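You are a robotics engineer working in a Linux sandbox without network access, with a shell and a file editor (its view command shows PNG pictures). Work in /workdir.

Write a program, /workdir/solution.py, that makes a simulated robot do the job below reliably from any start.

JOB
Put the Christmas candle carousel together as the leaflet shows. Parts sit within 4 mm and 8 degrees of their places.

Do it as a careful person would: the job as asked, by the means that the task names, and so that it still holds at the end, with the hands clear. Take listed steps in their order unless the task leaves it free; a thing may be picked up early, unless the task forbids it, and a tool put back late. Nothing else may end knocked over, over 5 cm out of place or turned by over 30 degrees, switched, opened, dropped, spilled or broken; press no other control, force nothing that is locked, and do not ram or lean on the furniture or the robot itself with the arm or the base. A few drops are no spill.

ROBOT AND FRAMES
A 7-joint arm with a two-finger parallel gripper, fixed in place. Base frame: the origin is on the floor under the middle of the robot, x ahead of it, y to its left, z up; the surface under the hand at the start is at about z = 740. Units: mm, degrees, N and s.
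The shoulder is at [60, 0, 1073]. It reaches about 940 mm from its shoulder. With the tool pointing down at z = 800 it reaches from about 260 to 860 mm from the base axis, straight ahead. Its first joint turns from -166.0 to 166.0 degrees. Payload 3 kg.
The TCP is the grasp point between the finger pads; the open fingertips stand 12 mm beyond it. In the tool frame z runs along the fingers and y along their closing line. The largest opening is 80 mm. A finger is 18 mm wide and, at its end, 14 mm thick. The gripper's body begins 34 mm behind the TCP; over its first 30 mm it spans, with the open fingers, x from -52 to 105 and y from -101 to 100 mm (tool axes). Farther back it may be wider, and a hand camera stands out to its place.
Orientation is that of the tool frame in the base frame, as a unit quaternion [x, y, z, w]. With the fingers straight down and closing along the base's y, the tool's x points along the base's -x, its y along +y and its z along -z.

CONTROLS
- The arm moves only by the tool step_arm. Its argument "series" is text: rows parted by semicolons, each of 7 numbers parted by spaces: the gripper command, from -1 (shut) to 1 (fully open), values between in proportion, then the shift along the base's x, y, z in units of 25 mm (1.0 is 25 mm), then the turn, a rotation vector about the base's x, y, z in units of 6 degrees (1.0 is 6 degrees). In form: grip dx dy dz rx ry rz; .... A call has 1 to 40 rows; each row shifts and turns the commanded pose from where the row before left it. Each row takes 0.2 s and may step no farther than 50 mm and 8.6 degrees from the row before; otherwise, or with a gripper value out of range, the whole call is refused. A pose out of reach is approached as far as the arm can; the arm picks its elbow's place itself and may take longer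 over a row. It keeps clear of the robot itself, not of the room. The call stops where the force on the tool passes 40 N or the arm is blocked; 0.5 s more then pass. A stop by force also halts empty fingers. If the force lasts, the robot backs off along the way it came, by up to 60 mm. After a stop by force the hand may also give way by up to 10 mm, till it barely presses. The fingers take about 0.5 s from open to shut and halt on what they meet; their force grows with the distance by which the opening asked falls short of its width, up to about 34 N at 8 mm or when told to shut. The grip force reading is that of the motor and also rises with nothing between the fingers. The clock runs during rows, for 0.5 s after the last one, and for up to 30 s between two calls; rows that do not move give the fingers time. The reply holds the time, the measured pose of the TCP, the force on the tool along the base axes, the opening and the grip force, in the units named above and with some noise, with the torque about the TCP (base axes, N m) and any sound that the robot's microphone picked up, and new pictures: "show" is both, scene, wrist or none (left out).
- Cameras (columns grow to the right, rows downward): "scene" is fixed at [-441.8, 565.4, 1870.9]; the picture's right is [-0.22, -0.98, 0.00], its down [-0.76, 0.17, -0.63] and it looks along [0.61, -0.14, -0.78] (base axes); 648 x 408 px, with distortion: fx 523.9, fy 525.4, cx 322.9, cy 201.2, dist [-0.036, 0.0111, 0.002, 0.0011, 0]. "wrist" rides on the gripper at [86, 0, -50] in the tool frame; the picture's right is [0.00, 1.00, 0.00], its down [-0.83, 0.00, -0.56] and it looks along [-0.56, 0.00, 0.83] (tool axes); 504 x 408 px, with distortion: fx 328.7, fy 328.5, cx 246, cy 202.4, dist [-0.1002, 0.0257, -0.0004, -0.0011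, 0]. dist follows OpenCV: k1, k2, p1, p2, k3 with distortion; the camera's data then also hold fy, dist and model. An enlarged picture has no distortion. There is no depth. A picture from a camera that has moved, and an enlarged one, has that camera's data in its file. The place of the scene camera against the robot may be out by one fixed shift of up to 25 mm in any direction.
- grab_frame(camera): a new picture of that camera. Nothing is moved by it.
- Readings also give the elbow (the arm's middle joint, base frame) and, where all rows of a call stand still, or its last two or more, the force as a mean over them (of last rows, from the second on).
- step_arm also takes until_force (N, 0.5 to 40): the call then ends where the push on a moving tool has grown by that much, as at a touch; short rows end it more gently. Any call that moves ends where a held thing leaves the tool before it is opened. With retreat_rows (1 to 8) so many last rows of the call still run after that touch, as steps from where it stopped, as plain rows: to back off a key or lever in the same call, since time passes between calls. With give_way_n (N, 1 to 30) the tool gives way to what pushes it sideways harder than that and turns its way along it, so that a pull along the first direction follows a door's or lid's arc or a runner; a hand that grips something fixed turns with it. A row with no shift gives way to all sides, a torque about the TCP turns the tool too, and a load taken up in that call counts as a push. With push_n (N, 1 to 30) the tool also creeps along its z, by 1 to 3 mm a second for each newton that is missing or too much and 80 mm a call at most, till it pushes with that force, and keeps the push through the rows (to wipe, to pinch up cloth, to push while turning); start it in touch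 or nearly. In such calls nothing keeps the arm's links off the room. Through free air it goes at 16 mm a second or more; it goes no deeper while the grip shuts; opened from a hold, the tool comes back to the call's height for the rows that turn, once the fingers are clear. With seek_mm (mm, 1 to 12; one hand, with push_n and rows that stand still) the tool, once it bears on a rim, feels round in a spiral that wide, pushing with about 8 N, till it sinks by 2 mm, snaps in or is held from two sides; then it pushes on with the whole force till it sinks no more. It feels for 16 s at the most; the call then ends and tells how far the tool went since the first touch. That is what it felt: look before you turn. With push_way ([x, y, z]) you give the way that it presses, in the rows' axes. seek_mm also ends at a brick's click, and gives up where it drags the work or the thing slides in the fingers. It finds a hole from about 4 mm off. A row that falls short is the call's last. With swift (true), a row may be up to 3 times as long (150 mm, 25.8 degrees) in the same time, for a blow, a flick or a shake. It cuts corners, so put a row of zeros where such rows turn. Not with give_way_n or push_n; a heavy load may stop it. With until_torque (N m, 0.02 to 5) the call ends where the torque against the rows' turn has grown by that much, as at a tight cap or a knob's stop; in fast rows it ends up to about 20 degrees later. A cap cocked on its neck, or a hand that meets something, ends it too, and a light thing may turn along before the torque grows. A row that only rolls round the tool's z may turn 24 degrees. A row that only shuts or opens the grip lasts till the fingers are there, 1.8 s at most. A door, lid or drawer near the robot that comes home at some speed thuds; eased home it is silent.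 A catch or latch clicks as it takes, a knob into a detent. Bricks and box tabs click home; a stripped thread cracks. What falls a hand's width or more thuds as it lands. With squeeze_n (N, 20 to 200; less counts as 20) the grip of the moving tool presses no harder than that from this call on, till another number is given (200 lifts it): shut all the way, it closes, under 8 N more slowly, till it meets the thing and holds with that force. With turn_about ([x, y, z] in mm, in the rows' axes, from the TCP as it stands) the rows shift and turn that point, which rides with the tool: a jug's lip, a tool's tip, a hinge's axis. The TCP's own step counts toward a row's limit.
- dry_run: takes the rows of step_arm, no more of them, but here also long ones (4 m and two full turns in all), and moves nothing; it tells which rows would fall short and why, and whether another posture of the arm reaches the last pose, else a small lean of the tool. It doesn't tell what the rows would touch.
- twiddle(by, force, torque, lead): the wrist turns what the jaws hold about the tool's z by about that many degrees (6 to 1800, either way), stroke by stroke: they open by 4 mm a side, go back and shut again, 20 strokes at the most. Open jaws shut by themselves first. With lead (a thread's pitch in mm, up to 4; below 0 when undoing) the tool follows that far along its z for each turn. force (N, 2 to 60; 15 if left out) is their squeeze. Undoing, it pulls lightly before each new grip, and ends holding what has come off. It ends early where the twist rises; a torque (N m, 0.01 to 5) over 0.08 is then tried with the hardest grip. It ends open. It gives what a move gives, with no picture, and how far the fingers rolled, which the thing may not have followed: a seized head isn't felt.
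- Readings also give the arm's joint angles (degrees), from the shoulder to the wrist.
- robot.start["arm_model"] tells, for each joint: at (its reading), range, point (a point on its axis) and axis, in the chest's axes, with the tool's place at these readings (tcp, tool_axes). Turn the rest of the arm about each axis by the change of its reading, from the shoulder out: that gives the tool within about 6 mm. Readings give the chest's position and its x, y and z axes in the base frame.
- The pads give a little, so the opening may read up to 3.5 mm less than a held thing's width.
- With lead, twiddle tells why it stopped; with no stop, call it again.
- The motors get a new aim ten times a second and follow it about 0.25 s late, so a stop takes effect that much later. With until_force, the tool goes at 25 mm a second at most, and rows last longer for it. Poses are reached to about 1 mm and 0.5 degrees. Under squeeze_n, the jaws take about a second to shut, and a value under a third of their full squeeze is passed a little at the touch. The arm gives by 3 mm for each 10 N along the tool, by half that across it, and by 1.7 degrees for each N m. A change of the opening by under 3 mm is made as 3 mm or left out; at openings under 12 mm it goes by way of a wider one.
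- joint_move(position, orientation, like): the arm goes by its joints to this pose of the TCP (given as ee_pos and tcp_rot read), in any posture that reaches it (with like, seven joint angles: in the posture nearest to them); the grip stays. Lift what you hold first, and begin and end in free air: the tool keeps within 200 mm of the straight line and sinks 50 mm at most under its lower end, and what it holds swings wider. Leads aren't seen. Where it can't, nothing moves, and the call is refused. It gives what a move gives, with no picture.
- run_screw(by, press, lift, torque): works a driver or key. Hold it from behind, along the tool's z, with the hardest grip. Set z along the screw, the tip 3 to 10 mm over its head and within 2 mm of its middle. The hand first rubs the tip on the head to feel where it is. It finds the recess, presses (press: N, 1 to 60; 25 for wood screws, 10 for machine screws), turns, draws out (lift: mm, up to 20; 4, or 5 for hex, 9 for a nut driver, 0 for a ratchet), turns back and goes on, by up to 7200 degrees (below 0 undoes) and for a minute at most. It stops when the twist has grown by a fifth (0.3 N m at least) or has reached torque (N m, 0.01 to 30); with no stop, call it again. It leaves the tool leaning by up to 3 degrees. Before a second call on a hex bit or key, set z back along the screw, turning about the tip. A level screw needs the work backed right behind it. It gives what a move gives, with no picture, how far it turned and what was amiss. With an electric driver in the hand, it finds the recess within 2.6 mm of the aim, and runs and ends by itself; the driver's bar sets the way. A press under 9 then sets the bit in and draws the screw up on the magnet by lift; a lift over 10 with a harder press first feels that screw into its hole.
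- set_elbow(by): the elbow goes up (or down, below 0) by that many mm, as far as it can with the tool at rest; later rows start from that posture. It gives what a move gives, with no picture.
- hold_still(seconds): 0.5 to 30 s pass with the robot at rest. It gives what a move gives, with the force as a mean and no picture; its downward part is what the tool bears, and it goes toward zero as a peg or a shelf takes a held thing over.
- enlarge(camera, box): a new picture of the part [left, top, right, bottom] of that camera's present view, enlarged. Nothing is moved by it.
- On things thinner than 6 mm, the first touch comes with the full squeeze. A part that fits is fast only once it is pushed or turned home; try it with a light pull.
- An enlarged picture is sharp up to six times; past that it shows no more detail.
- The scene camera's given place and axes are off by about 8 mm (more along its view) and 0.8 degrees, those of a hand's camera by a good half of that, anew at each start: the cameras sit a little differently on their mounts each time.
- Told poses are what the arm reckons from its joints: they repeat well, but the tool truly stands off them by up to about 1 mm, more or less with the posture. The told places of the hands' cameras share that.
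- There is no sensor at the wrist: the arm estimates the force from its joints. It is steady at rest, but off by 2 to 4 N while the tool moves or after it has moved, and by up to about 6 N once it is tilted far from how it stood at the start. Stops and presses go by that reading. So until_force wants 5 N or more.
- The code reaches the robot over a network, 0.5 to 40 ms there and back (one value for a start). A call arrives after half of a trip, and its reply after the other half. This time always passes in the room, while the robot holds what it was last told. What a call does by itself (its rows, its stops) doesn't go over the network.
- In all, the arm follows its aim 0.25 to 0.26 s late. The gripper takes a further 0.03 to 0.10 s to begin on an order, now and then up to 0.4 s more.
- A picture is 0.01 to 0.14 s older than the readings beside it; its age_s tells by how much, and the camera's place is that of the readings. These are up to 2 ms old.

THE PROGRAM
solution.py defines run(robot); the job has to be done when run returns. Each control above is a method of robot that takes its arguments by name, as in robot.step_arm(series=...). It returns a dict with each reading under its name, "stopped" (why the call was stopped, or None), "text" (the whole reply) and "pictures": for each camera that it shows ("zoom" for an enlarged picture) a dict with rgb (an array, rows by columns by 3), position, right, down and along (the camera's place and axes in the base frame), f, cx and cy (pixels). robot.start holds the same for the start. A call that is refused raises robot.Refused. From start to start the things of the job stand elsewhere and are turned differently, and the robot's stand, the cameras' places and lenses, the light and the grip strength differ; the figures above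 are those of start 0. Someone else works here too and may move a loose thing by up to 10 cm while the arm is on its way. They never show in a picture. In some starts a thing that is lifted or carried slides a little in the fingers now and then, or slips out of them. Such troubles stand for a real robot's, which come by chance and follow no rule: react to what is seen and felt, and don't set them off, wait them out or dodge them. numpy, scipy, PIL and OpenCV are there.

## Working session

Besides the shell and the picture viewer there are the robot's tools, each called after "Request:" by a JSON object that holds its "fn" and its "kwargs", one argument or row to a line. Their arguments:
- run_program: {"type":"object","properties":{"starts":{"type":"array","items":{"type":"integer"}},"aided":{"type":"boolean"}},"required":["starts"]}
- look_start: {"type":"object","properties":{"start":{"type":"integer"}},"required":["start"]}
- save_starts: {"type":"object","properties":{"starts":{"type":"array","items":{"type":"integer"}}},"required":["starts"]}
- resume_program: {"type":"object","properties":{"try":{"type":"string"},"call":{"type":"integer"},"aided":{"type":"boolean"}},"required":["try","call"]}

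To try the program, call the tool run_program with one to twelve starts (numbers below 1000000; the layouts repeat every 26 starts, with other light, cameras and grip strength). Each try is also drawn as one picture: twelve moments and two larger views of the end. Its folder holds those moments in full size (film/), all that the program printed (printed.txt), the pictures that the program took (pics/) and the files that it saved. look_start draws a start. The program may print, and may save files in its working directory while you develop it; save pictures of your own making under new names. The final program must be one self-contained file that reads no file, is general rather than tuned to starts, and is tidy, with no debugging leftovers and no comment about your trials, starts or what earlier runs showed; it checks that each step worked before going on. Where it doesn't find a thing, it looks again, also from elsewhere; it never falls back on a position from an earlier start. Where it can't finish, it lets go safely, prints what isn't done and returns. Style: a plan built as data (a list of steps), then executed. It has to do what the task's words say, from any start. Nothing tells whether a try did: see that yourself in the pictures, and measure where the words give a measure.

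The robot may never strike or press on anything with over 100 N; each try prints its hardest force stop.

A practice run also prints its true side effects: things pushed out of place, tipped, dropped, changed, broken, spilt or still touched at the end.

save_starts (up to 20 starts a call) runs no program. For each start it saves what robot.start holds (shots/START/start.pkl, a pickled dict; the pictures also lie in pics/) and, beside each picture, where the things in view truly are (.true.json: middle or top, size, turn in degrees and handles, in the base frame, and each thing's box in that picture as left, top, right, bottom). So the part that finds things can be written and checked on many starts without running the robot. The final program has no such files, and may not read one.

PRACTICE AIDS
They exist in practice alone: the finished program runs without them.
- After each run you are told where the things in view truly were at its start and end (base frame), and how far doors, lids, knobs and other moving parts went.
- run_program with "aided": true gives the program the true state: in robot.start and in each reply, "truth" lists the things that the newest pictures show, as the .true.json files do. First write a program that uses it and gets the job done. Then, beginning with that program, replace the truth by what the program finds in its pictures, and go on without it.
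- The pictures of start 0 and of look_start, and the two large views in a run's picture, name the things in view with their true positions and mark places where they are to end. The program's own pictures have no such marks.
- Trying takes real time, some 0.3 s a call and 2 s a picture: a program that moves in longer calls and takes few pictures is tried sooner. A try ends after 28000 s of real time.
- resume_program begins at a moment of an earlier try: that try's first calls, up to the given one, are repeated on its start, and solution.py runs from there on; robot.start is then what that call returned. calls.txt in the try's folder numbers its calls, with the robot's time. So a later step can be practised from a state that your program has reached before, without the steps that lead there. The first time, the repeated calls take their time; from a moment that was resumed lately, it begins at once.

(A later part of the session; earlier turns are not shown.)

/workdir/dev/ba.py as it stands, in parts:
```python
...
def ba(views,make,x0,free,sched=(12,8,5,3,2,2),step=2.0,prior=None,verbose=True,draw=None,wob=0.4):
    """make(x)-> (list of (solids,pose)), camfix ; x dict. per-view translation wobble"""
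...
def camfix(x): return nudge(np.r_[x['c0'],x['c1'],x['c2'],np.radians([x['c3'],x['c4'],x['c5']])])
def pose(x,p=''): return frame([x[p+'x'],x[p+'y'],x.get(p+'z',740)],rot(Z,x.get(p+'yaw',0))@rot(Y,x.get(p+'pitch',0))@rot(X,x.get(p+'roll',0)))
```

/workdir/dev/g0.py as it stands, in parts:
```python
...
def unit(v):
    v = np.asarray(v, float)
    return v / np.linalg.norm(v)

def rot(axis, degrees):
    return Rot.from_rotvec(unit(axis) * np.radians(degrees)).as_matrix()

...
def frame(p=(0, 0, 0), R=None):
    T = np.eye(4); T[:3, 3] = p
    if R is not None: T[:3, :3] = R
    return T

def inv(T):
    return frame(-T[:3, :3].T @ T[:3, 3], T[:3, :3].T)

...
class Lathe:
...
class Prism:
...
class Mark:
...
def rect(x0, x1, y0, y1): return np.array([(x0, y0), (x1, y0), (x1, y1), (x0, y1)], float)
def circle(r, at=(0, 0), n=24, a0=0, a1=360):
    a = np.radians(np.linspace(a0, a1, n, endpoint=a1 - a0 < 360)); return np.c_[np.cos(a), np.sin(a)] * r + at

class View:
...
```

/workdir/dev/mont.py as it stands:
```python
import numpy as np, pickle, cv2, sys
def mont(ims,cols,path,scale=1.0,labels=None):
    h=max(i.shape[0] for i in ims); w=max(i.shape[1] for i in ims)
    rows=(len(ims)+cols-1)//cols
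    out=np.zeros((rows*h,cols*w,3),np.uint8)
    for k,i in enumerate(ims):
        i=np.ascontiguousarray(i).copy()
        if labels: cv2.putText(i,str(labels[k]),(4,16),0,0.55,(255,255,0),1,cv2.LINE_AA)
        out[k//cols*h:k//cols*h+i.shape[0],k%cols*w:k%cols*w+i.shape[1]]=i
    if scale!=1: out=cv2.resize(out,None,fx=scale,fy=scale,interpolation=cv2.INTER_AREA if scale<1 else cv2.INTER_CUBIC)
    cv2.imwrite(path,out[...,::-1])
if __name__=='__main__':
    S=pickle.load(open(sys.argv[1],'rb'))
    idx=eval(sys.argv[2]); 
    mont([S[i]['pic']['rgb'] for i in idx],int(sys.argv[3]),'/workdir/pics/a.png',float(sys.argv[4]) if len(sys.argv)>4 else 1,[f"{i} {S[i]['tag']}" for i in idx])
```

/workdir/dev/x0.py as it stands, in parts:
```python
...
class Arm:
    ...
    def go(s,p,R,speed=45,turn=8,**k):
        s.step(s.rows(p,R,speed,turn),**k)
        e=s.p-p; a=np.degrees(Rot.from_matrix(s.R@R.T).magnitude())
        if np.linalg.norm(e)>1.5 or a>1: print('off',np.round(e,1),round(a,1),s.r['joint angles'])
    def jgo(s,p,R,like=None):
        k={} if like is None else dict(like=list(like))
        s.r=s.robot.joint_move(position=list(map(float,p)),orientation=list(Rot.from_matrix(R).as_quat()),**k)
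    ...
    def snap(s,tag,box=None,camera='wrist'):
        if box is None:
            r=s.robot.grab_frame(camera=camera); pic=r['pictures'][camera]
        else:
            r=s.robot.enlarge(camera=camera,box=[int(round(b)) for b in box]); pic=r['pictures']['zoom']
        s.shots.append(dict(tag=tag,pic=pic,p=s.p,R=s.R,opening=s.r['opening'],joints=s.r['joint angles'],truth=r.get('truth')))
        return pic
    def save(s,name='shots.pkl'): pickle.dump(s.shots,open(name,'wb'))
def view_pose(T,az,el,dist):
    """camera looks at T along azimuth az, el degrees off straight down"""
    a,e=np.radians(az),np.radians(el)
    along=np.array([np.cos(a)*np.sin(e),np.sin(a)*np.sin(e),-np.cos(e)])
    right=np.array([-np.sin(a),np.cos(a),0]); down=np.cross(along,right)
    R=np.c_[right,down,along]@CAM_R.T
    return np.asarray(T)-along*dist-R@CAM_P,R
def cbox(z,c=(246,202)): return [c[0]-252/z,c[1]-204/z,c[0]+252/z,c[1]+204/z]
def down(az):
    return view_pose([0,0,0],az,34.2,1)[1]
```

View /workdir/pics/a.png

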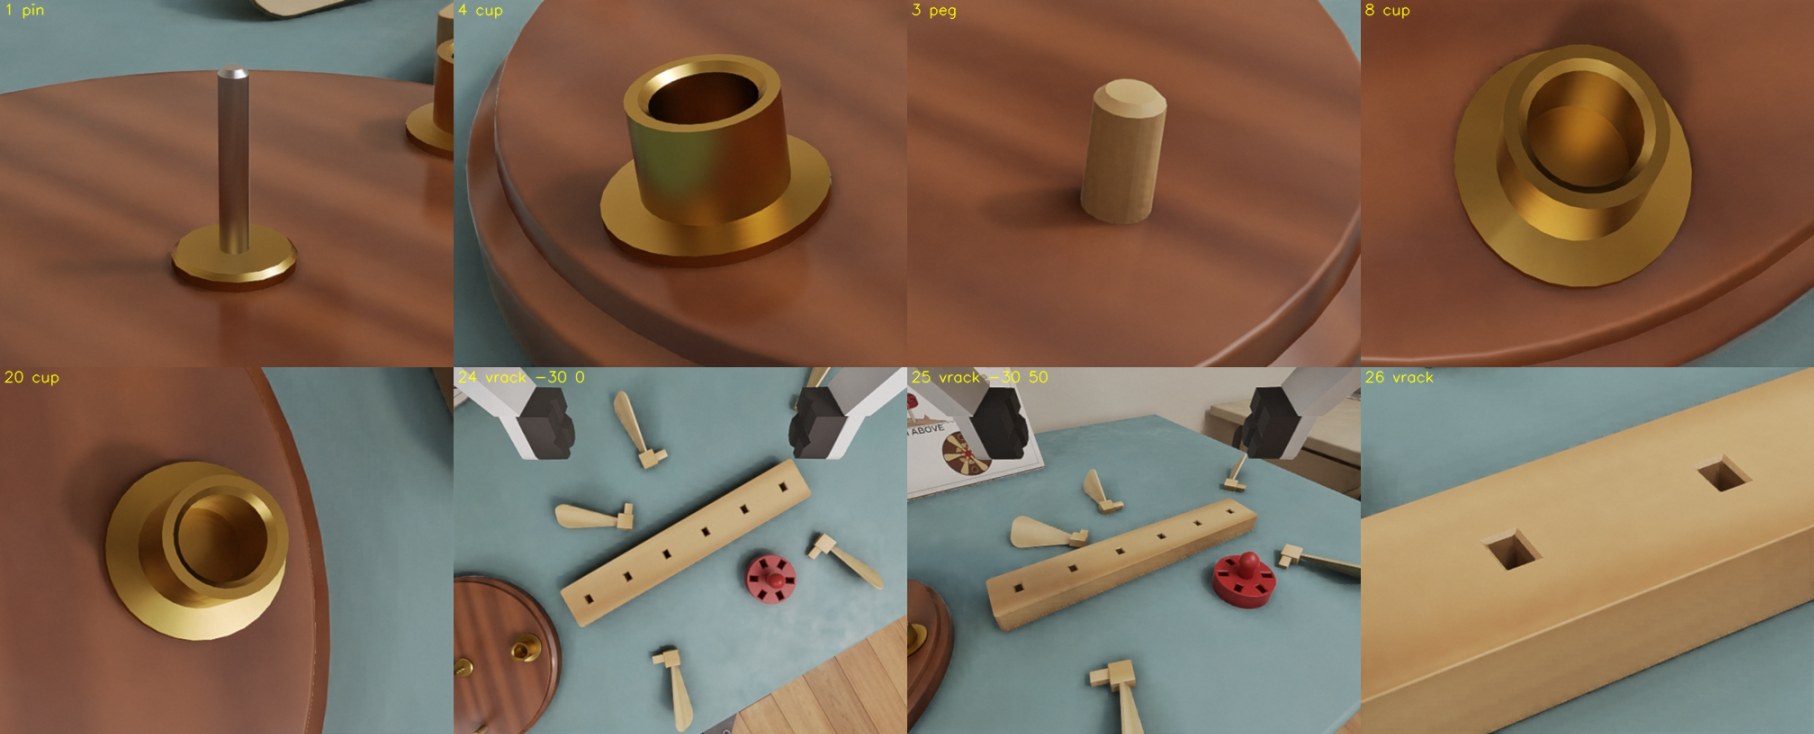

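```bash
cd /workdir/dev; cat > m_base.py <<'E'
from ba import *
S=pickle.load(open('/workdir/runs/004_start1/shots.pkl','rb'))
V=[View(s['pic']) for s in S[:11]]
S=pickle.load(open('/workdir/runs/006_start1/shots.pkl','rb'))
V+=[View(s['pic']) for s in S[:24]]
def make(x):
    g=lambda k:x[k]
    h=g('h')
    so=[Lathe([(0,0),(g('R'),0),(g('R'),g('h0')),(g('R1')+1,g('h1')),(g('R1'),g('h1')),(g('R1'),h),(0,h)]),
        Lathe([(0,h),(g('wr'),h),(g('wr'),h+g('wh')),(g('pr'),h+g('wh')),(g('pr'),g('ph')-1),(g('pr')-1,g('ph')),(0,g('ph'))])]
    for s in (-1,1):
        so.append(Lathe([(0,h),(g('gr'),h),(g('gr'),g('gh')-1.2),(g('gr')-1.2,g('gh')),(0,g('gh'))],(s*g('gx'),0)))
        so.append(Lathe([(0,h),(g('fr'),h),(g('fr'),h+g('fh')),(g('cr'),h+g('f2')),(g('cr'),g('ch')),(g('ci'),g('ch')),(g('cj'),g('ch')-g('cd')),(g('cj'),g('cb')),(0,g('cb'))],(0,s*g('cy')),rings=(5,6)))
    return [(so,pose(x))],camfix(x)
x=dict(x=477.8,y=-4.7,yaw=-12.3,R=105,R1=99.5,h0=12.5,h1=16,h=20,wr=10,wh=2,pr=2.5,ph=57,gr=4.2,gh=36,gx=74,fr=15.5,fh=1.3,f2=2.5,cr=10,ci=8.5,cj=7.4,cd=1.2,cb=23,ch=37,cy=79,c0=.9,c1=2,c2=-5.5,c3=.45,c4=0,c5=.2)
cam=[f'c{i}' for i in range(6)]
x,ims=ba(V,make,x,['x','y','yaw','gx','cy','ch','gh']+cam,sched=(10,8,6,4),step=2,prior=dict(c3=.5,c4=.5,c5=.5))
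x,ims=ba(V,make,x,[k for k in x if k!='R'],sched=(5,4,3,3,2,2),step=2,prior=dict(c3=.5,c4=.5,c5=.5))
pickle.dump(x,open('/workdir/dev/cal1.pkl','wb'))
mont([ims[i] for i in (12,15,14,19,31,11)],3,'/workdir/pics/a.png',.55)
E
time python3 m_base.py
```

```text
rms 0.75 x=477.77(0.01) y=-4.59(0.01) yaw=-12.19(0.02) gx=74.36(0.02) cy=78.63(0.01) ch=36.96(0.03) gh=36.47(0.05) c0=0.63(0.06) c1=-0.10(0.05) c2=-5.94(0.02) c3=0.07(0.01) c4=0.01(0.01) c5=0.07(0.02)
wobble max [0.31 0.41 0.18]
rms 0.46 x=477.80(0.01) y=-4.61(0.01) yaw=-12.14(0.02) R1=99.19(0.02) h0=12.05(0.05) h1=13.85(0.07) h=20.03(0.04) wr=10.38(0.03) wh=1.83(0.06) pr=2.50(0.02) ph=56.34(0.07) gr=4.19(0.01) gh=36.38(0.05) gx=74.43(0.03) fr=15.92(0.01) fh=2.22(0.04) f2=3.06(0.06) cr=10.24(0.02) ci=7.69(0.02) cj=7.66(0.10) cd=0.58(0.17) cb=22.47(0.26) ch=36.82(0.05) cy=78.37(0.02) c0=0.33(0.07) c1=-1.05(0.06) c2=-5.62(0.05) c3=-0.09(0.01) c4=0.06(0.01) c5=0.05(0.02)
wobble max [0.2  0.26 0.08]
real	0m27.574s
user	0m28.381s
sys	0m0.758s
```

View /workdir/pics/a.png

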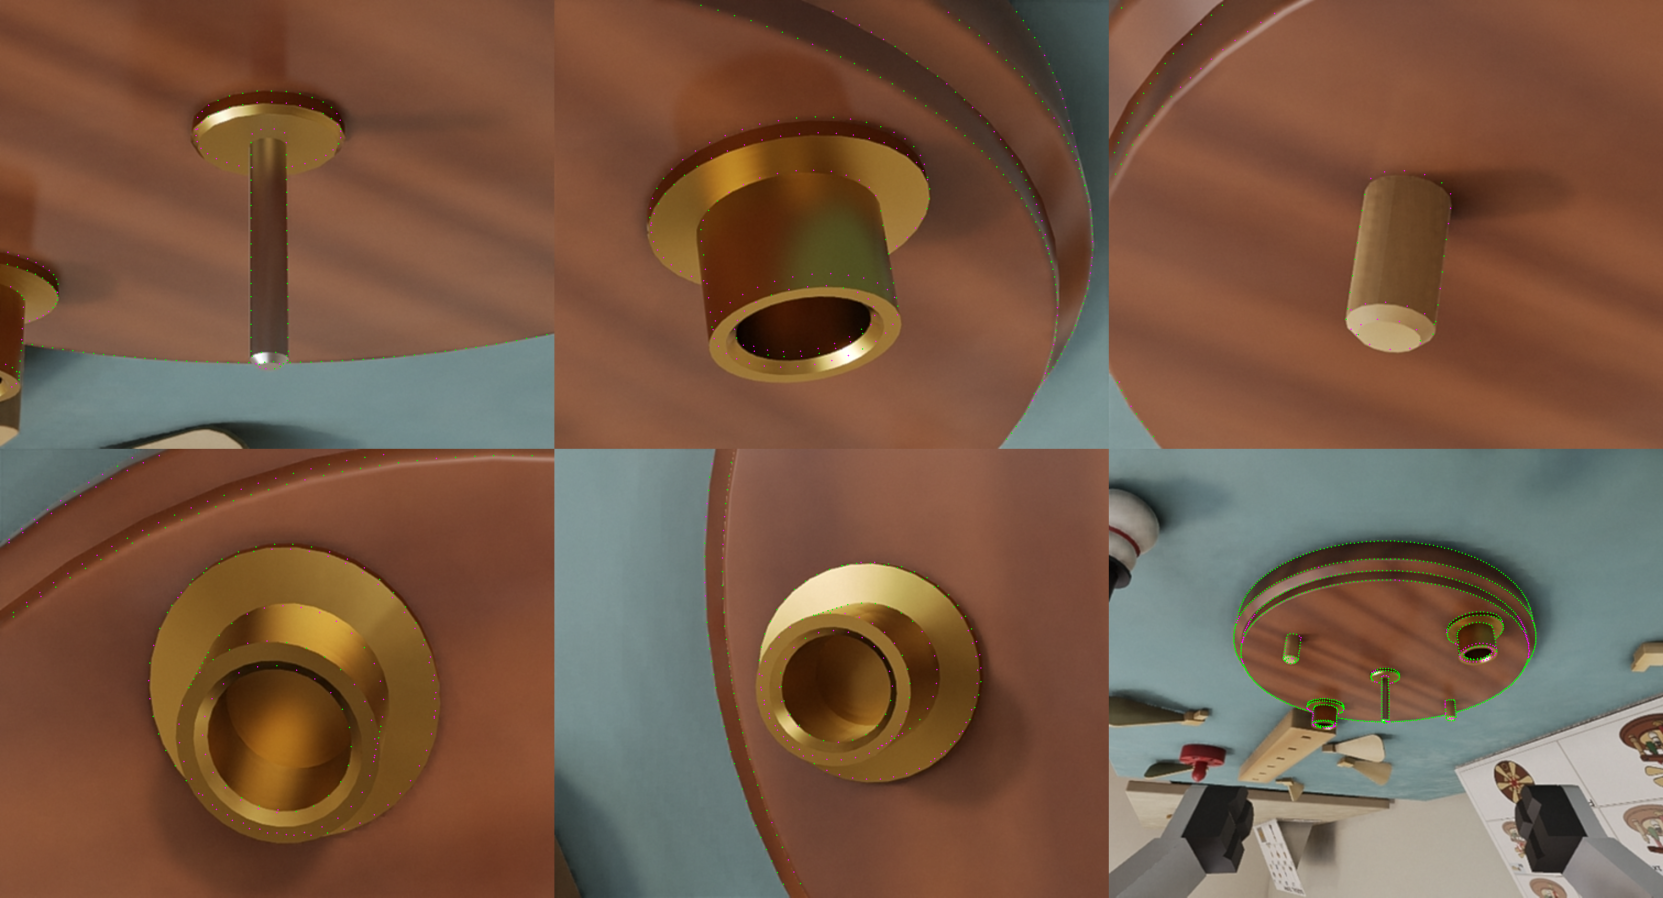

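```bash
cd /workdir/dev; python3 - <<'E'
import re
s=open('m_base.py').read()
i=s.index('x=dict(')
s=s[:i]+'''x=dict(x=477.8,y=-4.6,yaw=-12.15,R=104.7,R1=99,h0=12,h1=14,h=20,wr=10,wh=2,pr=2.5,ph=57,gr=4.15,gh=36.5,gx=74,fr=16,fh=1.8,f2=3,cr=10.2,ci=8.6,cj=7.4,cd=1.2,cb=23,ch=38,cy=78,c0=.4,c1=-1,c2=-5.5,c3=-.1,c4=0,c5=.05)
cam=[f'c{i}' for i in range(6)]
x,ims=ba(V,make,x,['x','y','yaw','ch','gh','R','R1','h']+cam,sched=(6,5,4,4),step=1.5,prior=dict(c3=.5,c4=.5,c5=.5))
x,ims=ba(V,make,x,[k for k in x if k not in ('gx','cy')],sched=(4,4,3,3,2,2),step=1.5,prior=dict(c3=.5,c4=.5,c5=.5))
pickle.dump(x,open('/workdir/dev/cal1.pkl','wb'))
mont([ims[i][100:750,200:800] for i in (12,15,19)],3,'/workdir/pics/a.png',1)
'''
open('m_base.py','w').write(s)
E
python3 m_base.py
cat > m_parts.py <<'E'
from ba import *
S=pickle.load(open('/workdir/runs/005_start1/shots.pkl','rb'))
fix=camfix(pickle.load(open('/workdir/dev/cal1.pkl','rb')))
IM=[]
def fit(name,idx,mk,x,first,show,step=1.0,fixed=()):
    V=[View(S[i]['pic']) for i in idx]; print(name)
    x,ims=ba(V,lambda x:(mk(x),fix),x,first,sched=(16,12,8,6),step=step,verbose=False,wob=2)
    x,ims=ba(V,lambda x:(mk(x),fix),x,[k for k in x if k not in fixed],sched=(8,6,5,4,3,2,2),step=step,wob=2)
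    IM.extend(ims[i][::-1,::-1] for i in show); return x
def L(x,names,**k):
    return Lathe([tuple(x[a] if isinstance(a,str) else a for a in p) for p in names],**k)
which=sys.argv[1:]
if 'a' in which:
  fit('tree',[14,15],lambda x:[([L(x,[(0,0),('r0',0),('r0','z1'),('r1','z1'),('r2','z2'),('r3','z2'),('r4','z3'),('r5','z3'),('r6','z4'),(0,'z4')])],pose(x))],
    dict(x=738,y=408,r0=10,z1=9.5,r1=14.5,r2=8,z2=26,r3=11.5,r4=5,z3=42,r5=7.6,r6=.8,z4=58),['x','y'],[1])
  def snow(x):
    a=np.radians(np.linspace(-55,50,8)); b=np.radians(np.linspace(-30,45,6))
    pr=[(0,0),*np.c_[x['R']*np.cos(a),x['zc']+x['R']*np.sin(a)]]
    pr+=[(x['rs'],x['zs']),*np.c_[x['r']*np.cos(b),x['zh']+x['r']*np.sin(b)][1:],(x['rb'],x['z1']),(x['rb'],x['z2']),(x['rh'],x['z2']),(x['rh2'],x['z3']),(0,x['z3'])]
    return [([Lathe(pr)],pose(x))]
  fit('snow',[25,26],snow,dict(x=319,y=45,R=13,zc=11,rs=9.5,zs=22.5,r=9.3,zh=28,rb=10,z1=35,z2=37,rh=6.5,rh2=6.5,z3=49),['x','y'],[1])
  def post(x):
    so=[L(x,[(0,0),('r0',0),('r0','b0'),('r0','b1'),('r0','z1'),('r1','z2'),('r2','z3'),('r2b',52),('r3','z4'),('r4','z5'),('r4','z6'),('r5','z6'),('r5','z7'),('r6','z8'),(0,'z8')],rings=(2,3))]
    return [(so,pose(x)),(so,frame([x['x2'],x['y2'],x['z']]))]
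  fit('post',[16,17,18,19],post,dict(x=451,y=362,x2=436,y2=309,z=759,r0=11,b0=7,b1=12,z1=19,r1=7.7,z2=23,r2=9.3,z3=38,r2b=8.7,r3=7.2,z4=72,r4=9.25,z5=76,z6=91,r5=4,z7=102.8,r6=2.8,z8=104),['x','y','x2','y2'],[1],fixed=('z',))
  fit('candle',[20,21],lambda x:[([L(x,[(0,14),('r',14),('r','z1'),('r1','z2'),(.5,'z2'),(.5,'z3'),(0,'z3')])],pose(x))],dict(x=406,y=203,z=746,r=7,z1=58,r1=1.5,z2=66,z3=70),['x','y'],[0],fixed=('z',))
  def turn(x):
    so=[L(x,[(0,0),('R',0),('R','b0'),('R','b1'),('R','h'),('rb','h'),('rb','z1'),('rs','z2'),('rs','z3'),('rt','z4'),(0,'z4')],rings=(2,3))]
    for k in range(3):
        a=np.radians(120*k); so.append(L(x,[(0,'h'),('pr','h'),('pr','p1'),('pt','p2'),(0,'p2')],at=(x['pd']*np.cos(a),x['pd']*np.sin(a))))
    return [(so,pose(x))]
  fit('turn',[9,10,11,13],turn,dict(x=611,y=246,yaw=14+90+90,R=50,b0=1.2,b1=6.8,h=8,rb=8,z1=36,rs=4.5,z2=40,z3=145.5,rt=3,z4=147,pr=2.8,p1=16,pt=2,p2=17,pd=33),['x','y','yaw'],[1,2])
  def hub(x):
    so=[L(x,[(0,0),('R',0),('R','h'),('rk','h'),('rk','z1'),('r1','z2'),('r2','z3'),('r3','z4'),(0,'z4')])]
    for k in range(6):
        Rk=rot(Z,60*k)[:2,:2]
        so+=[Mark(rect(x['sc']-x['a'],x['sc']+x['a'],-x['b'],x['b'])@Rk.T,x['h']),Mark(rect(x['sc']-x['a2'],x['sc']+x['a2'],-x['b2'],x['b2'])@Rk.T,x['h2'])]
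    return [(so,pose(x))]
  fit('hub',[27,28,29],hub,dict(x=387,y=-366,yaw=177,R=29,h=18,rk=8,z1=31,r1=9.5,z2=35,r2=8.3,z3=40,r3=2.5,z4=45,sc=21,a=5.7,b=4.6,a2=4.5,b2=3.4,h2=16.8),['x','y','yaw'],[1,2])
  mont(IM,4,'/workdir/pics/b.png',.5)
E
python3 m_parts.py a
```

```text
rms 0.64 x=477.81(0.01) y=-4.59(0.01) yaw=-12.11(0.02) ch=38.11(0.03) gh=36.29(0.03) R=104.56(0.01) R1=98.77(0.01) h=20.08(0.02) c0=0.19(0.06) c1=-1.36(0.05) c2=-4.32(0.04) c3=-0.15(0.01) c4=0.09(0.01) c5=0.01(0.02)
wobble max [0.3  0.37 0.12]
rms 0.42 x=477.79(0.01) y=-4.58(0.01) yaw=-12.10(0.02) R=104.55(0.02) R1=98.78(0.01) h0=11.99(0.04) h1=13.65(0.06) h=19.90(0.03) wr=10.15(0.02) wh=1.89(0.06) pr=2.51(0.01) ph=55.95(0.07) gr=4.19(0.01) gh=36.21(0.04) fr=15.96(0.01) fh=2.31(0.03) f2=3.36(0.04) cr=10.48(0.01) ci=8.60(0.01) cj=7.44(0.01) cd=1.43(0.04) cb=23.06(0.19) ch=38.20(0.04) c0=0.17(0.06) c1=-1.35(0.05) c2=-4.29(0.05) c3=-0.14(0.01) c4=0.09(0.01) c5=0.00(0.02)
wobble max [0.31 0.35 0.1 ]
tree
rms 0.25 x=737.11(0.21) y=407.46(0.23) r0=9.88(0.06) z1=9.88(0.07) r1=14.38(0.03) r2=7.46(0.09) z2=26.84(0.07) r3=11.91(0.03) r4=4.40(0.08) z3=42.77(0.08) r5=7.90(0.03) r6=0.96(0.06) z4=57.70(0.13)
wobble max [0.14 0.66 0.05]
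snow
rms 0.52 x=318.60(0.21) y=44.29(0.36) R=13.30(0.04) zc=9.76(0.34) rs=9.45(0.06) zs=20.81(0.32) r=9.69(0.04) zh=27.04(0.36) rb=10.43(0.04) z1=34.71(0.30) z2=36.66(0.30) rh=6.32(0.04) rh2=6.89(0.04) z3=48.58(0.28)
wobble max [0.1  0.03 0.05]
post
rms 0.39 x=452.25(0.21) y=362.08(0.13) x2=437.50(0.22) y2=309.42(0.13) r0=10.91(0.02) b0=7.84(0.05) b1=12.69(0.05) z1=19.83(0.05) r1=7.28(0.05) z2=23.73(0.07) r2=9.31(0.05) z3=35.52(0.39) r2b=8.89(0.05) r3=7.06(0.04) z4=71.05(0.19) r4=9.50(0.02) z5=76.04(0.20) z6=90.25(0.09) r5=4.02(0.02) z7=102.96(0.10) r6=2.56(2.22) z8=103.24(0.36)
wobble max [0.36 0.36 0.73]
candle
rms 0.52 x=406.36(0.25) y=202.82(0.20) r=6.92(0.03) z1=60.19(0.36) r1=1.29(0.31) z2=67.72(0.51) z3=68.98(0.23)
wobble max [0.14 0.27 0.05]
turn
rms 0.26 x=610.82(0.16) y=246.29(0.13) yaw=194.42(0.06) R=50.09(0.03) b0=0.06(0.10) b1=4.82(0.09) h=6.62(0.09) rb=8.02(0.03) z1=38.60(0.12) rs=4.06(0.02) z2=40.26(2.96) z3=144.74(0.15) rt=2.68(0.10) z4=146.04(0.15) pr=2.96(0.03) p1=14.98(0.28) pt=1.98(0.06) p2=16.62(0.16) pd=34.09(0.05)
wobble max [0.35 0.41 0.21]
hub
rms 0.41 x=386.62(0.15) y=-365.18(0.16) yaw=177.08(0.04) R=28.79(0.02) h=17.67(0.04) rk=7.93(0.03) z1=29.77(0.27) r1=9.46(0.03) z2=33.68(0.18) r2=8.14(0.10) z3=39.40(0.17) r3=2.04(0.14) z4=44.84(0.13) sc=20.94(0.02) a=5.76(0.02) b=4.26(0.01) a2=4.50(3.00) b2=3.40(3.00) h2=16.80(3.00)
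wobble max [0.26 0.31 0.15]
```

View /workdir/pics/b.png

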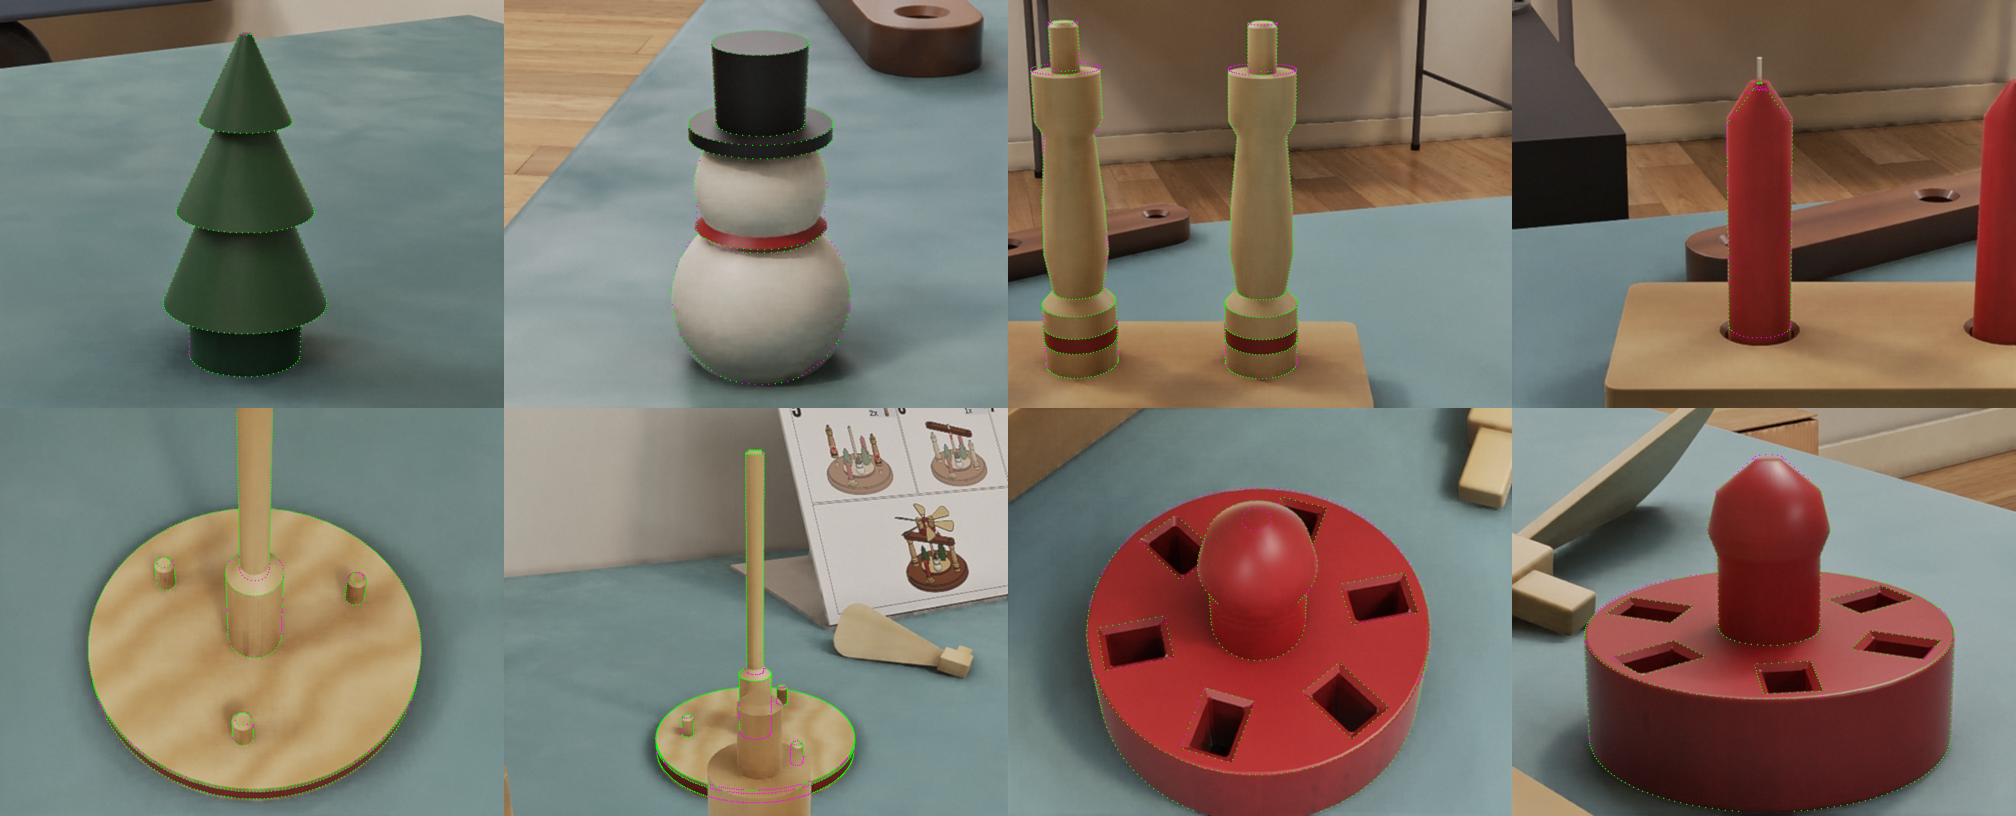

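```bash
cd /workdir/dev; cat >> m_parts.py <<'E'
if 'b' in which:
  def vane(x):
    half=[(x['x0'],x['w0']),(x['x1'],x['w1']),(x['x2'],x['w2']),(x['x3'],x['w3']),(x['x4'],x['w4'])]
    out=[(a,-b) for a,b in half]+half[::-1]
    so=[Prism(rect(x['bx0'],x['bx1'],-x['by'],x['by']),0,x['bz']),Prism(rect(-x['tx'],x['tx'],-x['ty'],x['ty']),-x['tz'],0),
        Prism(out,-x['t'],x['t'],frame([0,x['yc'],x['zc']],rot(X,x['pit'])))]
    return so
  V=[View(S[i]['pic']) for i in range(30,38)]
  mk=lambda x:([(vane(x),pose(x,'a')),(vane(x),pose(x,'b'))],fix)
  x=dict(x0=7.5,w0=6,x1=66,w1=18.5,x2=73,w2=18,x3=79,w3=13,x4=81.5,w4=6,bx0=-7.5,bx1=7.5,by=5,bz=16,tx=4,ty=2.7,tz=13,t=1.5,yc=0,zc=10,pit=30)
  for p,c,yaw,roll in (('a',[559,-224,751],55,-80),('b',[620,-320,752],-4,-90)):
    R=rot(Z,yaw)@rot(Y,-9.5)@rot(X,roll); o=np.array(c)-R@[37,0,4]
    x.update({p+'x':o[0],p+'y':o[1],p+'z':o[2],p+'yaw':yaw,p+'pitch':-9.5,p+'roll':roll})
  x['by_']=0
  def mk(x):
    y=dict(x); y['by']=x['bw']; y['bz']=x['bh']
    return [(vane(y),pose(x,'a')),(vane(y),pose(x,'b'))],fix
  x['bw']=5;x['bh']=16; del x['by_']
  ps=[p+k for p in 'ab' for k in ('x','y','z','yaw','pitch','roll')]
  x,ims=ba(V,mk,x,ps,sched=(24,16,12,10,8,6),step=1,wob=2,verbose=False)
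  x,ims=ba(V,mk,x,[k for k in x if k not in('x0',)],sched=(10,8,6,5,4,3,3,2,2),step=1,wob=2)
  mont([i[::-1,::-1] for i in ims],4,'/workdir/pics/b.png',.5)
  def bridge(x):
    out=np.vstack([circle(x['w'],(x['l'],0),9,-90,90),circle(x['w'],(-x['l'],0),9,90,270)])
    return [([Prism(out,0,x['h'])]+[Mark(circle(x[r],(s*x['d'],0)),x['h']) for s,r in ((-1,'re'),(0,'rc'),(1,'re'))]+[Mark(circle(x[r],(s*x['d'],0)),x['h2']) for s,r in ((-1,'ie'),(0,'ic'),(1,'ie'))],pose(x))]
  fit('bridge',[22,23,24],bridge,dict(x=303,y=290,yaw=109,w=14,l=76,h=12,d=74,re=7,rc=7.5,ie=4.6,ic=5.3,h2=12.001),['x','y','yaw'],[0],fixed=('h2',))
  fit('prack',[16,17,20,21],lambda x:[([Prism(rect(-x['a'],x['a'],-x['b'],x['b']),0,x['h'])],pose(x))],dict(x=429,y=282,yaw=-106,a=112,b=29,h=19),['x','y','yaw','a','b'],[3],step=3)
  S=pickle.load(open('/workdir/runs/006_start1/shots.pkl','rb'))
  from ba import View
  v=View(S[24]['pic']); v.fix=fix
  def bp(u,z): 
    u=np.array([504-1,408-1])-np.array(u)/.9; d=v.pose[:3,:3]@np.r_[(u-v.c)/v.f,1]; return v.pose[:3,3]+d*(z-v.pose[2,3])/d[2]
  a,b=bp((589-453.6,599-367.2),760),bp((783-453.6,487-367.2),760); print(a,b,np.linalg.norm(a-b)/5)
  c=(a+b)/2
  fit('vrack',[24,25,26],lambda x:[([Prism(rect(-x['a'],x['a'],-x['b'],x['b']),0,x['h'])]+[Mark(rect(k*x['d']-x['sa'],k*x['d']+x['sa'],-x['sb'],x['sb']),x['h']) for k in np.arange(6)-2.5],pose(x))],dict(x=c[0],y=c[1],yaw=np.degrees(np.arctan2(*(b-a)[1::-1])),a=148,b=23,h=19,d=46,sa=4.3,sb=5.8),['x','y','yaw','a','b','d'],[0,2],step=2)
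  mont(IM,4,'/workdir/pics/a.png',.5)
E
python3 m_parts.py b
```

```text
rms 0.36 w0=4.58(0.03) x1=68.85(0.22) w1=18.88(0.05) x2=74.97(0.20) w2=17.85(0.10) x3=79.54(0.15) w3=14.18(0.18) x4=81.93(0.06) w4=8.58(0.23) bx0=-6.83(0.04) bx1=10.81(0.03) by=-320.13(0.11) bz=745.23(0.11) tx=4.38(0.02) ty=2.70(0.03) tz=13.98(0.05) t=1.15(0.01) yc=-0.02(0.04) zc=9.85(0.04) pit=28.19(0.10) ax=539.28(0.10) ay=-255.83(0.10) az=745.02(0.11) ayaw=54.61(0.03) apitch=-6.56(0.04) aroll=-79.66(0.10) bx=582.81(0.10) byaw=-3.91(0.04) bpitch=-9.19(0.04) broll=-90.10(0.10) bw=4.59(0.02) bh=17.82(0.04)
wobble max [0.52 0.26 0.15]
bridge
rms 0.29 x=303.59(0.17) y=290.05(0.15) yaw=108.70(0.02) w=13.73(0.02) l=76.04(0.09) h=11.61(0.03) d=73.61(0.09) re=6.69(0.06) rc=7.58(0.03) ie=4.39(0.10) ic=5.17(0.07)
wobble max [0.54 0.67 0.17]
prack
rms 0.21 x=428.51(0.19) y=282.57(0.14) yaw=-105.70(0.04) a=114.82(0.12) b=29.94(0.05) h=17.76(0.16)
wobble max [0.21 0.2  0.16]
[ 473.22979221 -169.1439853   760.        ] [ 473.24916561 -430.10568175  760.        ] 52.19233943367273
vrack
rms 0.21 x=474.52(0.17) y=-299.60(0.17) yaw=-90.00(0.03) a=155.06(0.16) b=25.13(0.04) h=21.12(0.06) d=51.97(0.07) sa=3.28(0.06) sb=4.33(0.13)
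wobble max [0.28 0.36 0.21]
```

View /workdir/pics/b.png

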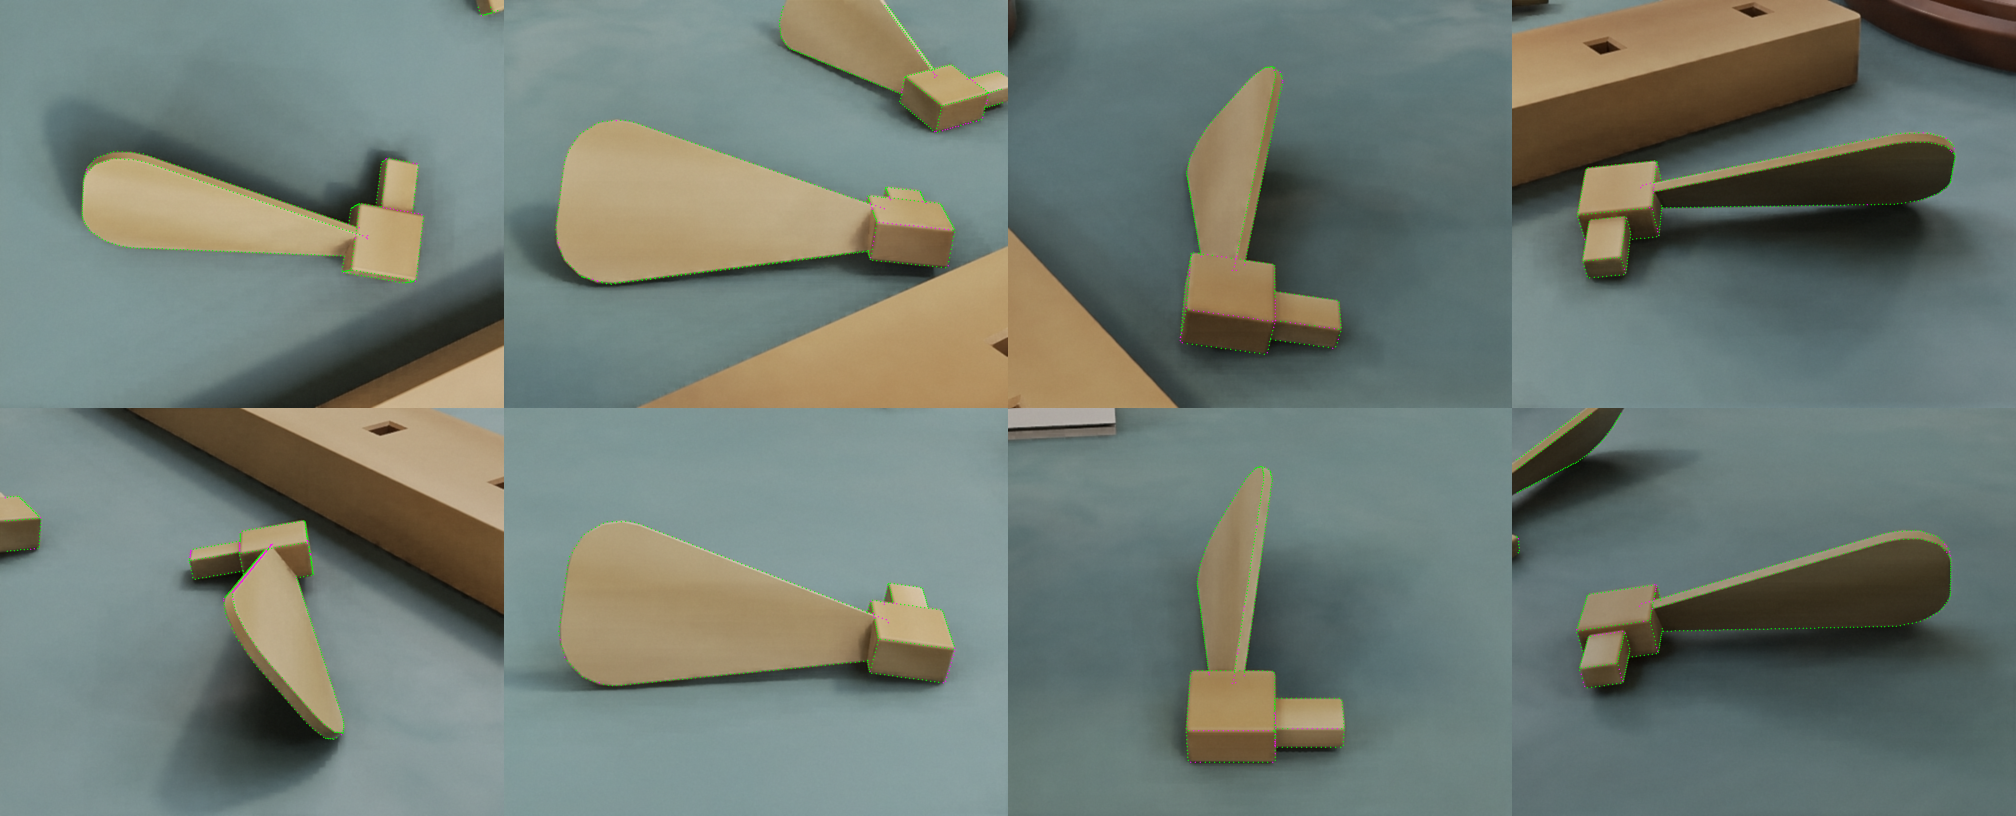

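View /workdir/pics/a.png

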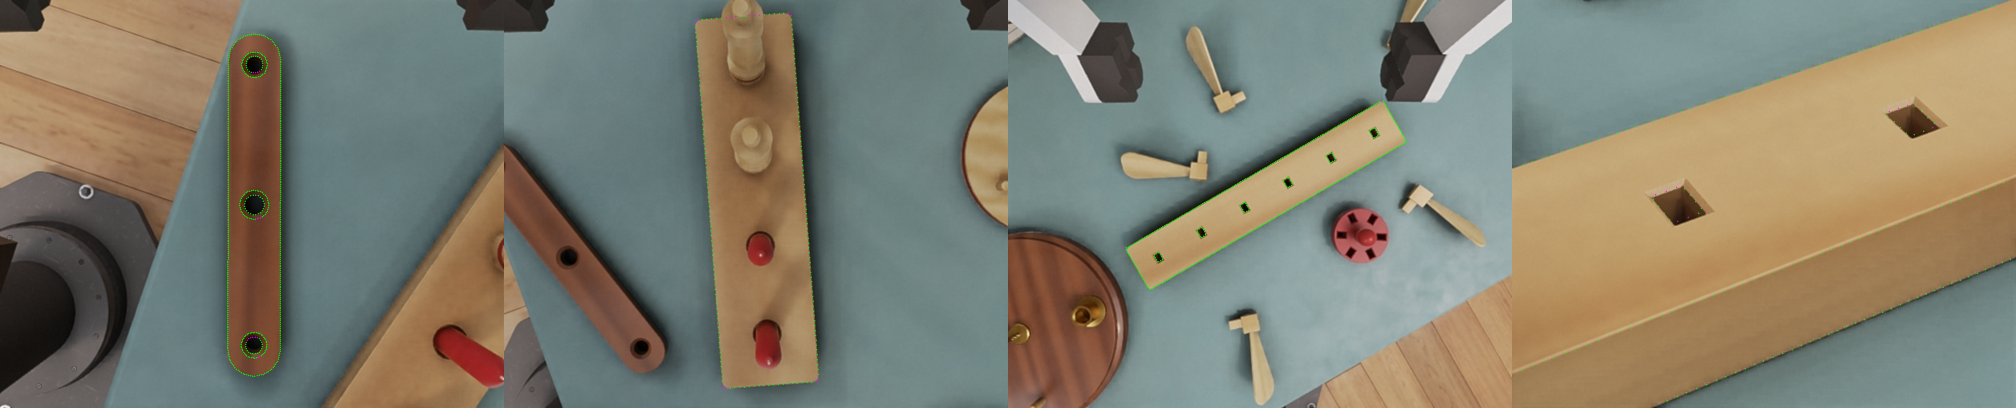

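```bash
cd /workdir
cd dev; cat > k_test.py <<'E'
import pickle, numpy as np
from g0 import *
d=pickle.load(open('/workdir/shots/1/start.pkl','rb')); m=d['arm_model']
print(m)
def fk(q):
    T=np.eye(4)
    for a,p,ax,qq in zip(m['at'],m['point'],m['axis'],q):
        R=rot(ax,qq-a); T=T@frame(np.array(p)-R@p,R)
    return frame(d['chest position'])@T@frame(m['tcp'],np.array(m['tool_axes']).T)
S=pickle.load(open('/workdir/runs/005_start1/shots.pkl','rb'))
E=[];M=[]
for s in S:
    T=fk(s['joints']); E.append(np.r_[T[:3,3]-s['p'],np.degrees(Rot.from_matrix(T[:3,:3].T@s['R']).as_rotvec())])
    C=inv(frame(s['p'],s['R']))@View(s['pic']).told; M.append(np.r_[C[:3,3],np.degrees(Rot.from_matrix(C[:3,:3]).as_rotvec())])
print(np.abs(E).max(0).round(2)); print(np.mean(M,0).round(3),np.std(M,0).round(3)); print(Rot.from_rotvec(np.radians(np.mean(M,0)[3:])).as_matrix().round(4))
for i in range(0,40,4):
    d=pickle.load(open(f'/workdir/shots/{i}/start.pkl','rb')); w=d['pictures']['wrist']
    C=inv(frame(d['ee_pos'],Rot.from_quat(d['tcp_rot']).as_matrix()))@View(w).told
    print(i,C[:3,3].round(1),C[:3,2].round(3),w['f'],w['cx'],w['cy'],w['dist'],w['rgb'].shape,d['pictures']['scene']['rgb'].shape)
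E
python3 k_test.py
cat > t.py <<'E'
def run(robot):
    A=Arm(robot)
    sc=robot.start['pictures']['scene']
    def at(P,z,tag):
        Q=np.asarray(P)-sc['position']; Q=np.array([Q@sc['right'],Q@sc['down'],Q@sc['along']]); c=Q[:2]/Q[2]*sc['f']+[sc['cx'],sc['cy']]
        A.snap(tag,[c[0]-324/z,c[1]-204/z,c[0]+324/z,c[1]+204/z],'scene')
    C=np.array(sc['position']); P=np.array([400,-60,1080.]); v=unit(P-C); h=unit(np.cross(v,[0,0,1])); w=np.cross(v,h)
    print(v,h,w)
    az=np.degrees(np.arctan2(v[1],v[0]))
    def view(R,tag):
        try: A.jgo(P,R,like=[0,0,0,130,0,50,0])
        except robot.Refused as e: print('ref',tag); return
        A.go(P,R); at(P-R[:,2]*90,2.6,tag)
    zt=w if w[2]<0 else -w
    for k,y in (('y+',v),('y-',-v),('x+',h),('x-',-h)):
        view(np.c_[np.cross(y,zt),y,zt],k)
    for k,y in (('y+',v),('y-',-v)):
        zt2=h if h[0]>0 else -h
        view(np.c_[np.cross(y,zt2),y,zt2],k+'h')
    A.jgo([450,0,1050],down(0),like=[0,0,0,130,0,50,0])
    for az,el in ((-12,40),(-40,50),(25,50)):
        p,R=view_pose([800,-70,860],az,el,480); A.go(p,R); A.snap('leaf')
    p,R=view_pose([740,0,790],-8,55,200); A.go(p+[0,0,100],R); A.go(p,R); A.snap('above',cbox(3))
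    A.save()
E
cd ..; cat dev/x0.py dev/t.py > solution.py
```

```text
{'at': [40.86, -16.35, 1.32, 136.61, 0.39, 59.78, 41.94], 'range': [[-164.0, 164.0], [-99.0, 99.0], [-164.0, 164.0], [6.0, 174.0], [-164.0, 164.0], [-33.0, 179.0], [-209.0, 119.0]], 'point': [[60.0, 0.0, 0.0], [60.0, 0.0, 0.0], [-7.3, -58.2, 303.2], [51.3, -5.0, 326.4], [328.7, 244.8, 204.2], [328.7, 244.8, 204.2], [394.1, 303.5, 97.1]], 'axis': [[0.0, 0.0, 1.0], [-0.6542, 0.7563, 0.0], [-0.2129, -0.1841, 0.9596], [-0.6708, 0.7416, -0.0065], [0.6427, 0.577, -0.504], [-0.6683, 0.7439, -0.0006], [-0.0002, -0.0009, -1.0]], 'slides': [False, False, False, False, False, False, False], 'tcp': [394.1, 303.5, -2.9], 'tool_axes': [[-1.0, 0.0001, 0.0002], [0.0001, 1.0, -0.0009], [-0.0002, -0.0009, -1.0]]}
[1.04 0.85 0.77 0.14 0.16 0.13]
[ 86.334   0.122 -49.938 -26.764 -26.814  87.143] [0.387 0.235 0.198 0.088 0.051 0.043]
[[-1.300e-03 -8.271e-01 -5.620e-01]
 [ 1.000e+00 -9.000e-04 -9.000e-04]
 [ 2.000e-04 -5.620e-01  8.271e-01]]
0 [ 86.2   0.3 -49.7] [-0.562  0.002  0.827] 328.7 246.0 202.4 [-0.1002  0.0257 -0.0004 -0.0011  0.    ] (408, 504, 3) (408, 648, 3)
4 [ 86.6   0.1 -49.9] [-0.561 -0.     0.828] 328.7 246.0 202.4 [-0.1002  0.0257 -0.0004 -0.0011  0.    ] (408, 504, 3) (408, 648, 3)
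8 [ 86.4   0.1 -49.6] [-0.564 -0.001  0.826] 328.7 246.0 202.4 [-0.1002  0.0257 -0.0004 -0.0011  0.    ] (408, 504, 3) (408, 648, 3)
12 [ 86.4  -0.3 -49.9] [-0.562 -0.001  0.827] 328.7 246.0 202.4 [-0.1002  0.0257 -0.0004 -0.0011  0.    ] (408, 504, 3) (408, 648, 3)
16 [ 86.1  -0.1 -49.5] [-0.562  0.001  0.827] 328.7 246.0 202.4 [-0.1002  0.0257 -0.0004 -0.0011  0.    ] (408, 504, 3) (408, 648, 3)
20 [ 86.3  -0.1 -49.9] [-0.562 -0.001  0.827] 328.7 246.0 202.4 [-0.1002  0.0257 -0.0004 -0.0011  0.    ] (408, 504, 3) (408, 648, 3)
24 [ 86.4   0.5 -49.7] [-0.563 -0.001  0.827] 328.7 246.0 202.4 [-0.1002  0.0257 -0.0004 -0.0011  0.    ] (408, 504, 3) (408, 648, 3)
28 [ 86.6  -0.2 -49.9] [-0.562  0.001  0.827] 328.7 246.0 202.4 [-0.1002  0.0257 -0.0004 -0.0011  0.    ] (408, 504, 3) (408, 648, 3)
32 [ 86.    0.  -49.9] [-0.561 -0.001  0.828] 328.7 246.0 202.4 [-0.1002  0.0257 -0.0004 -0.0011  0.    ] (408, 504, 3) (408, 648, 3)
36 [ 86.3   0.  -49.8] [-0.561  0.003  0.828] 328.7 246.0 202.4 [-0.1002  0.0257 -0.0004 -0.0011  0.    ] (408, 504, 3) (408, 648, 3)
```

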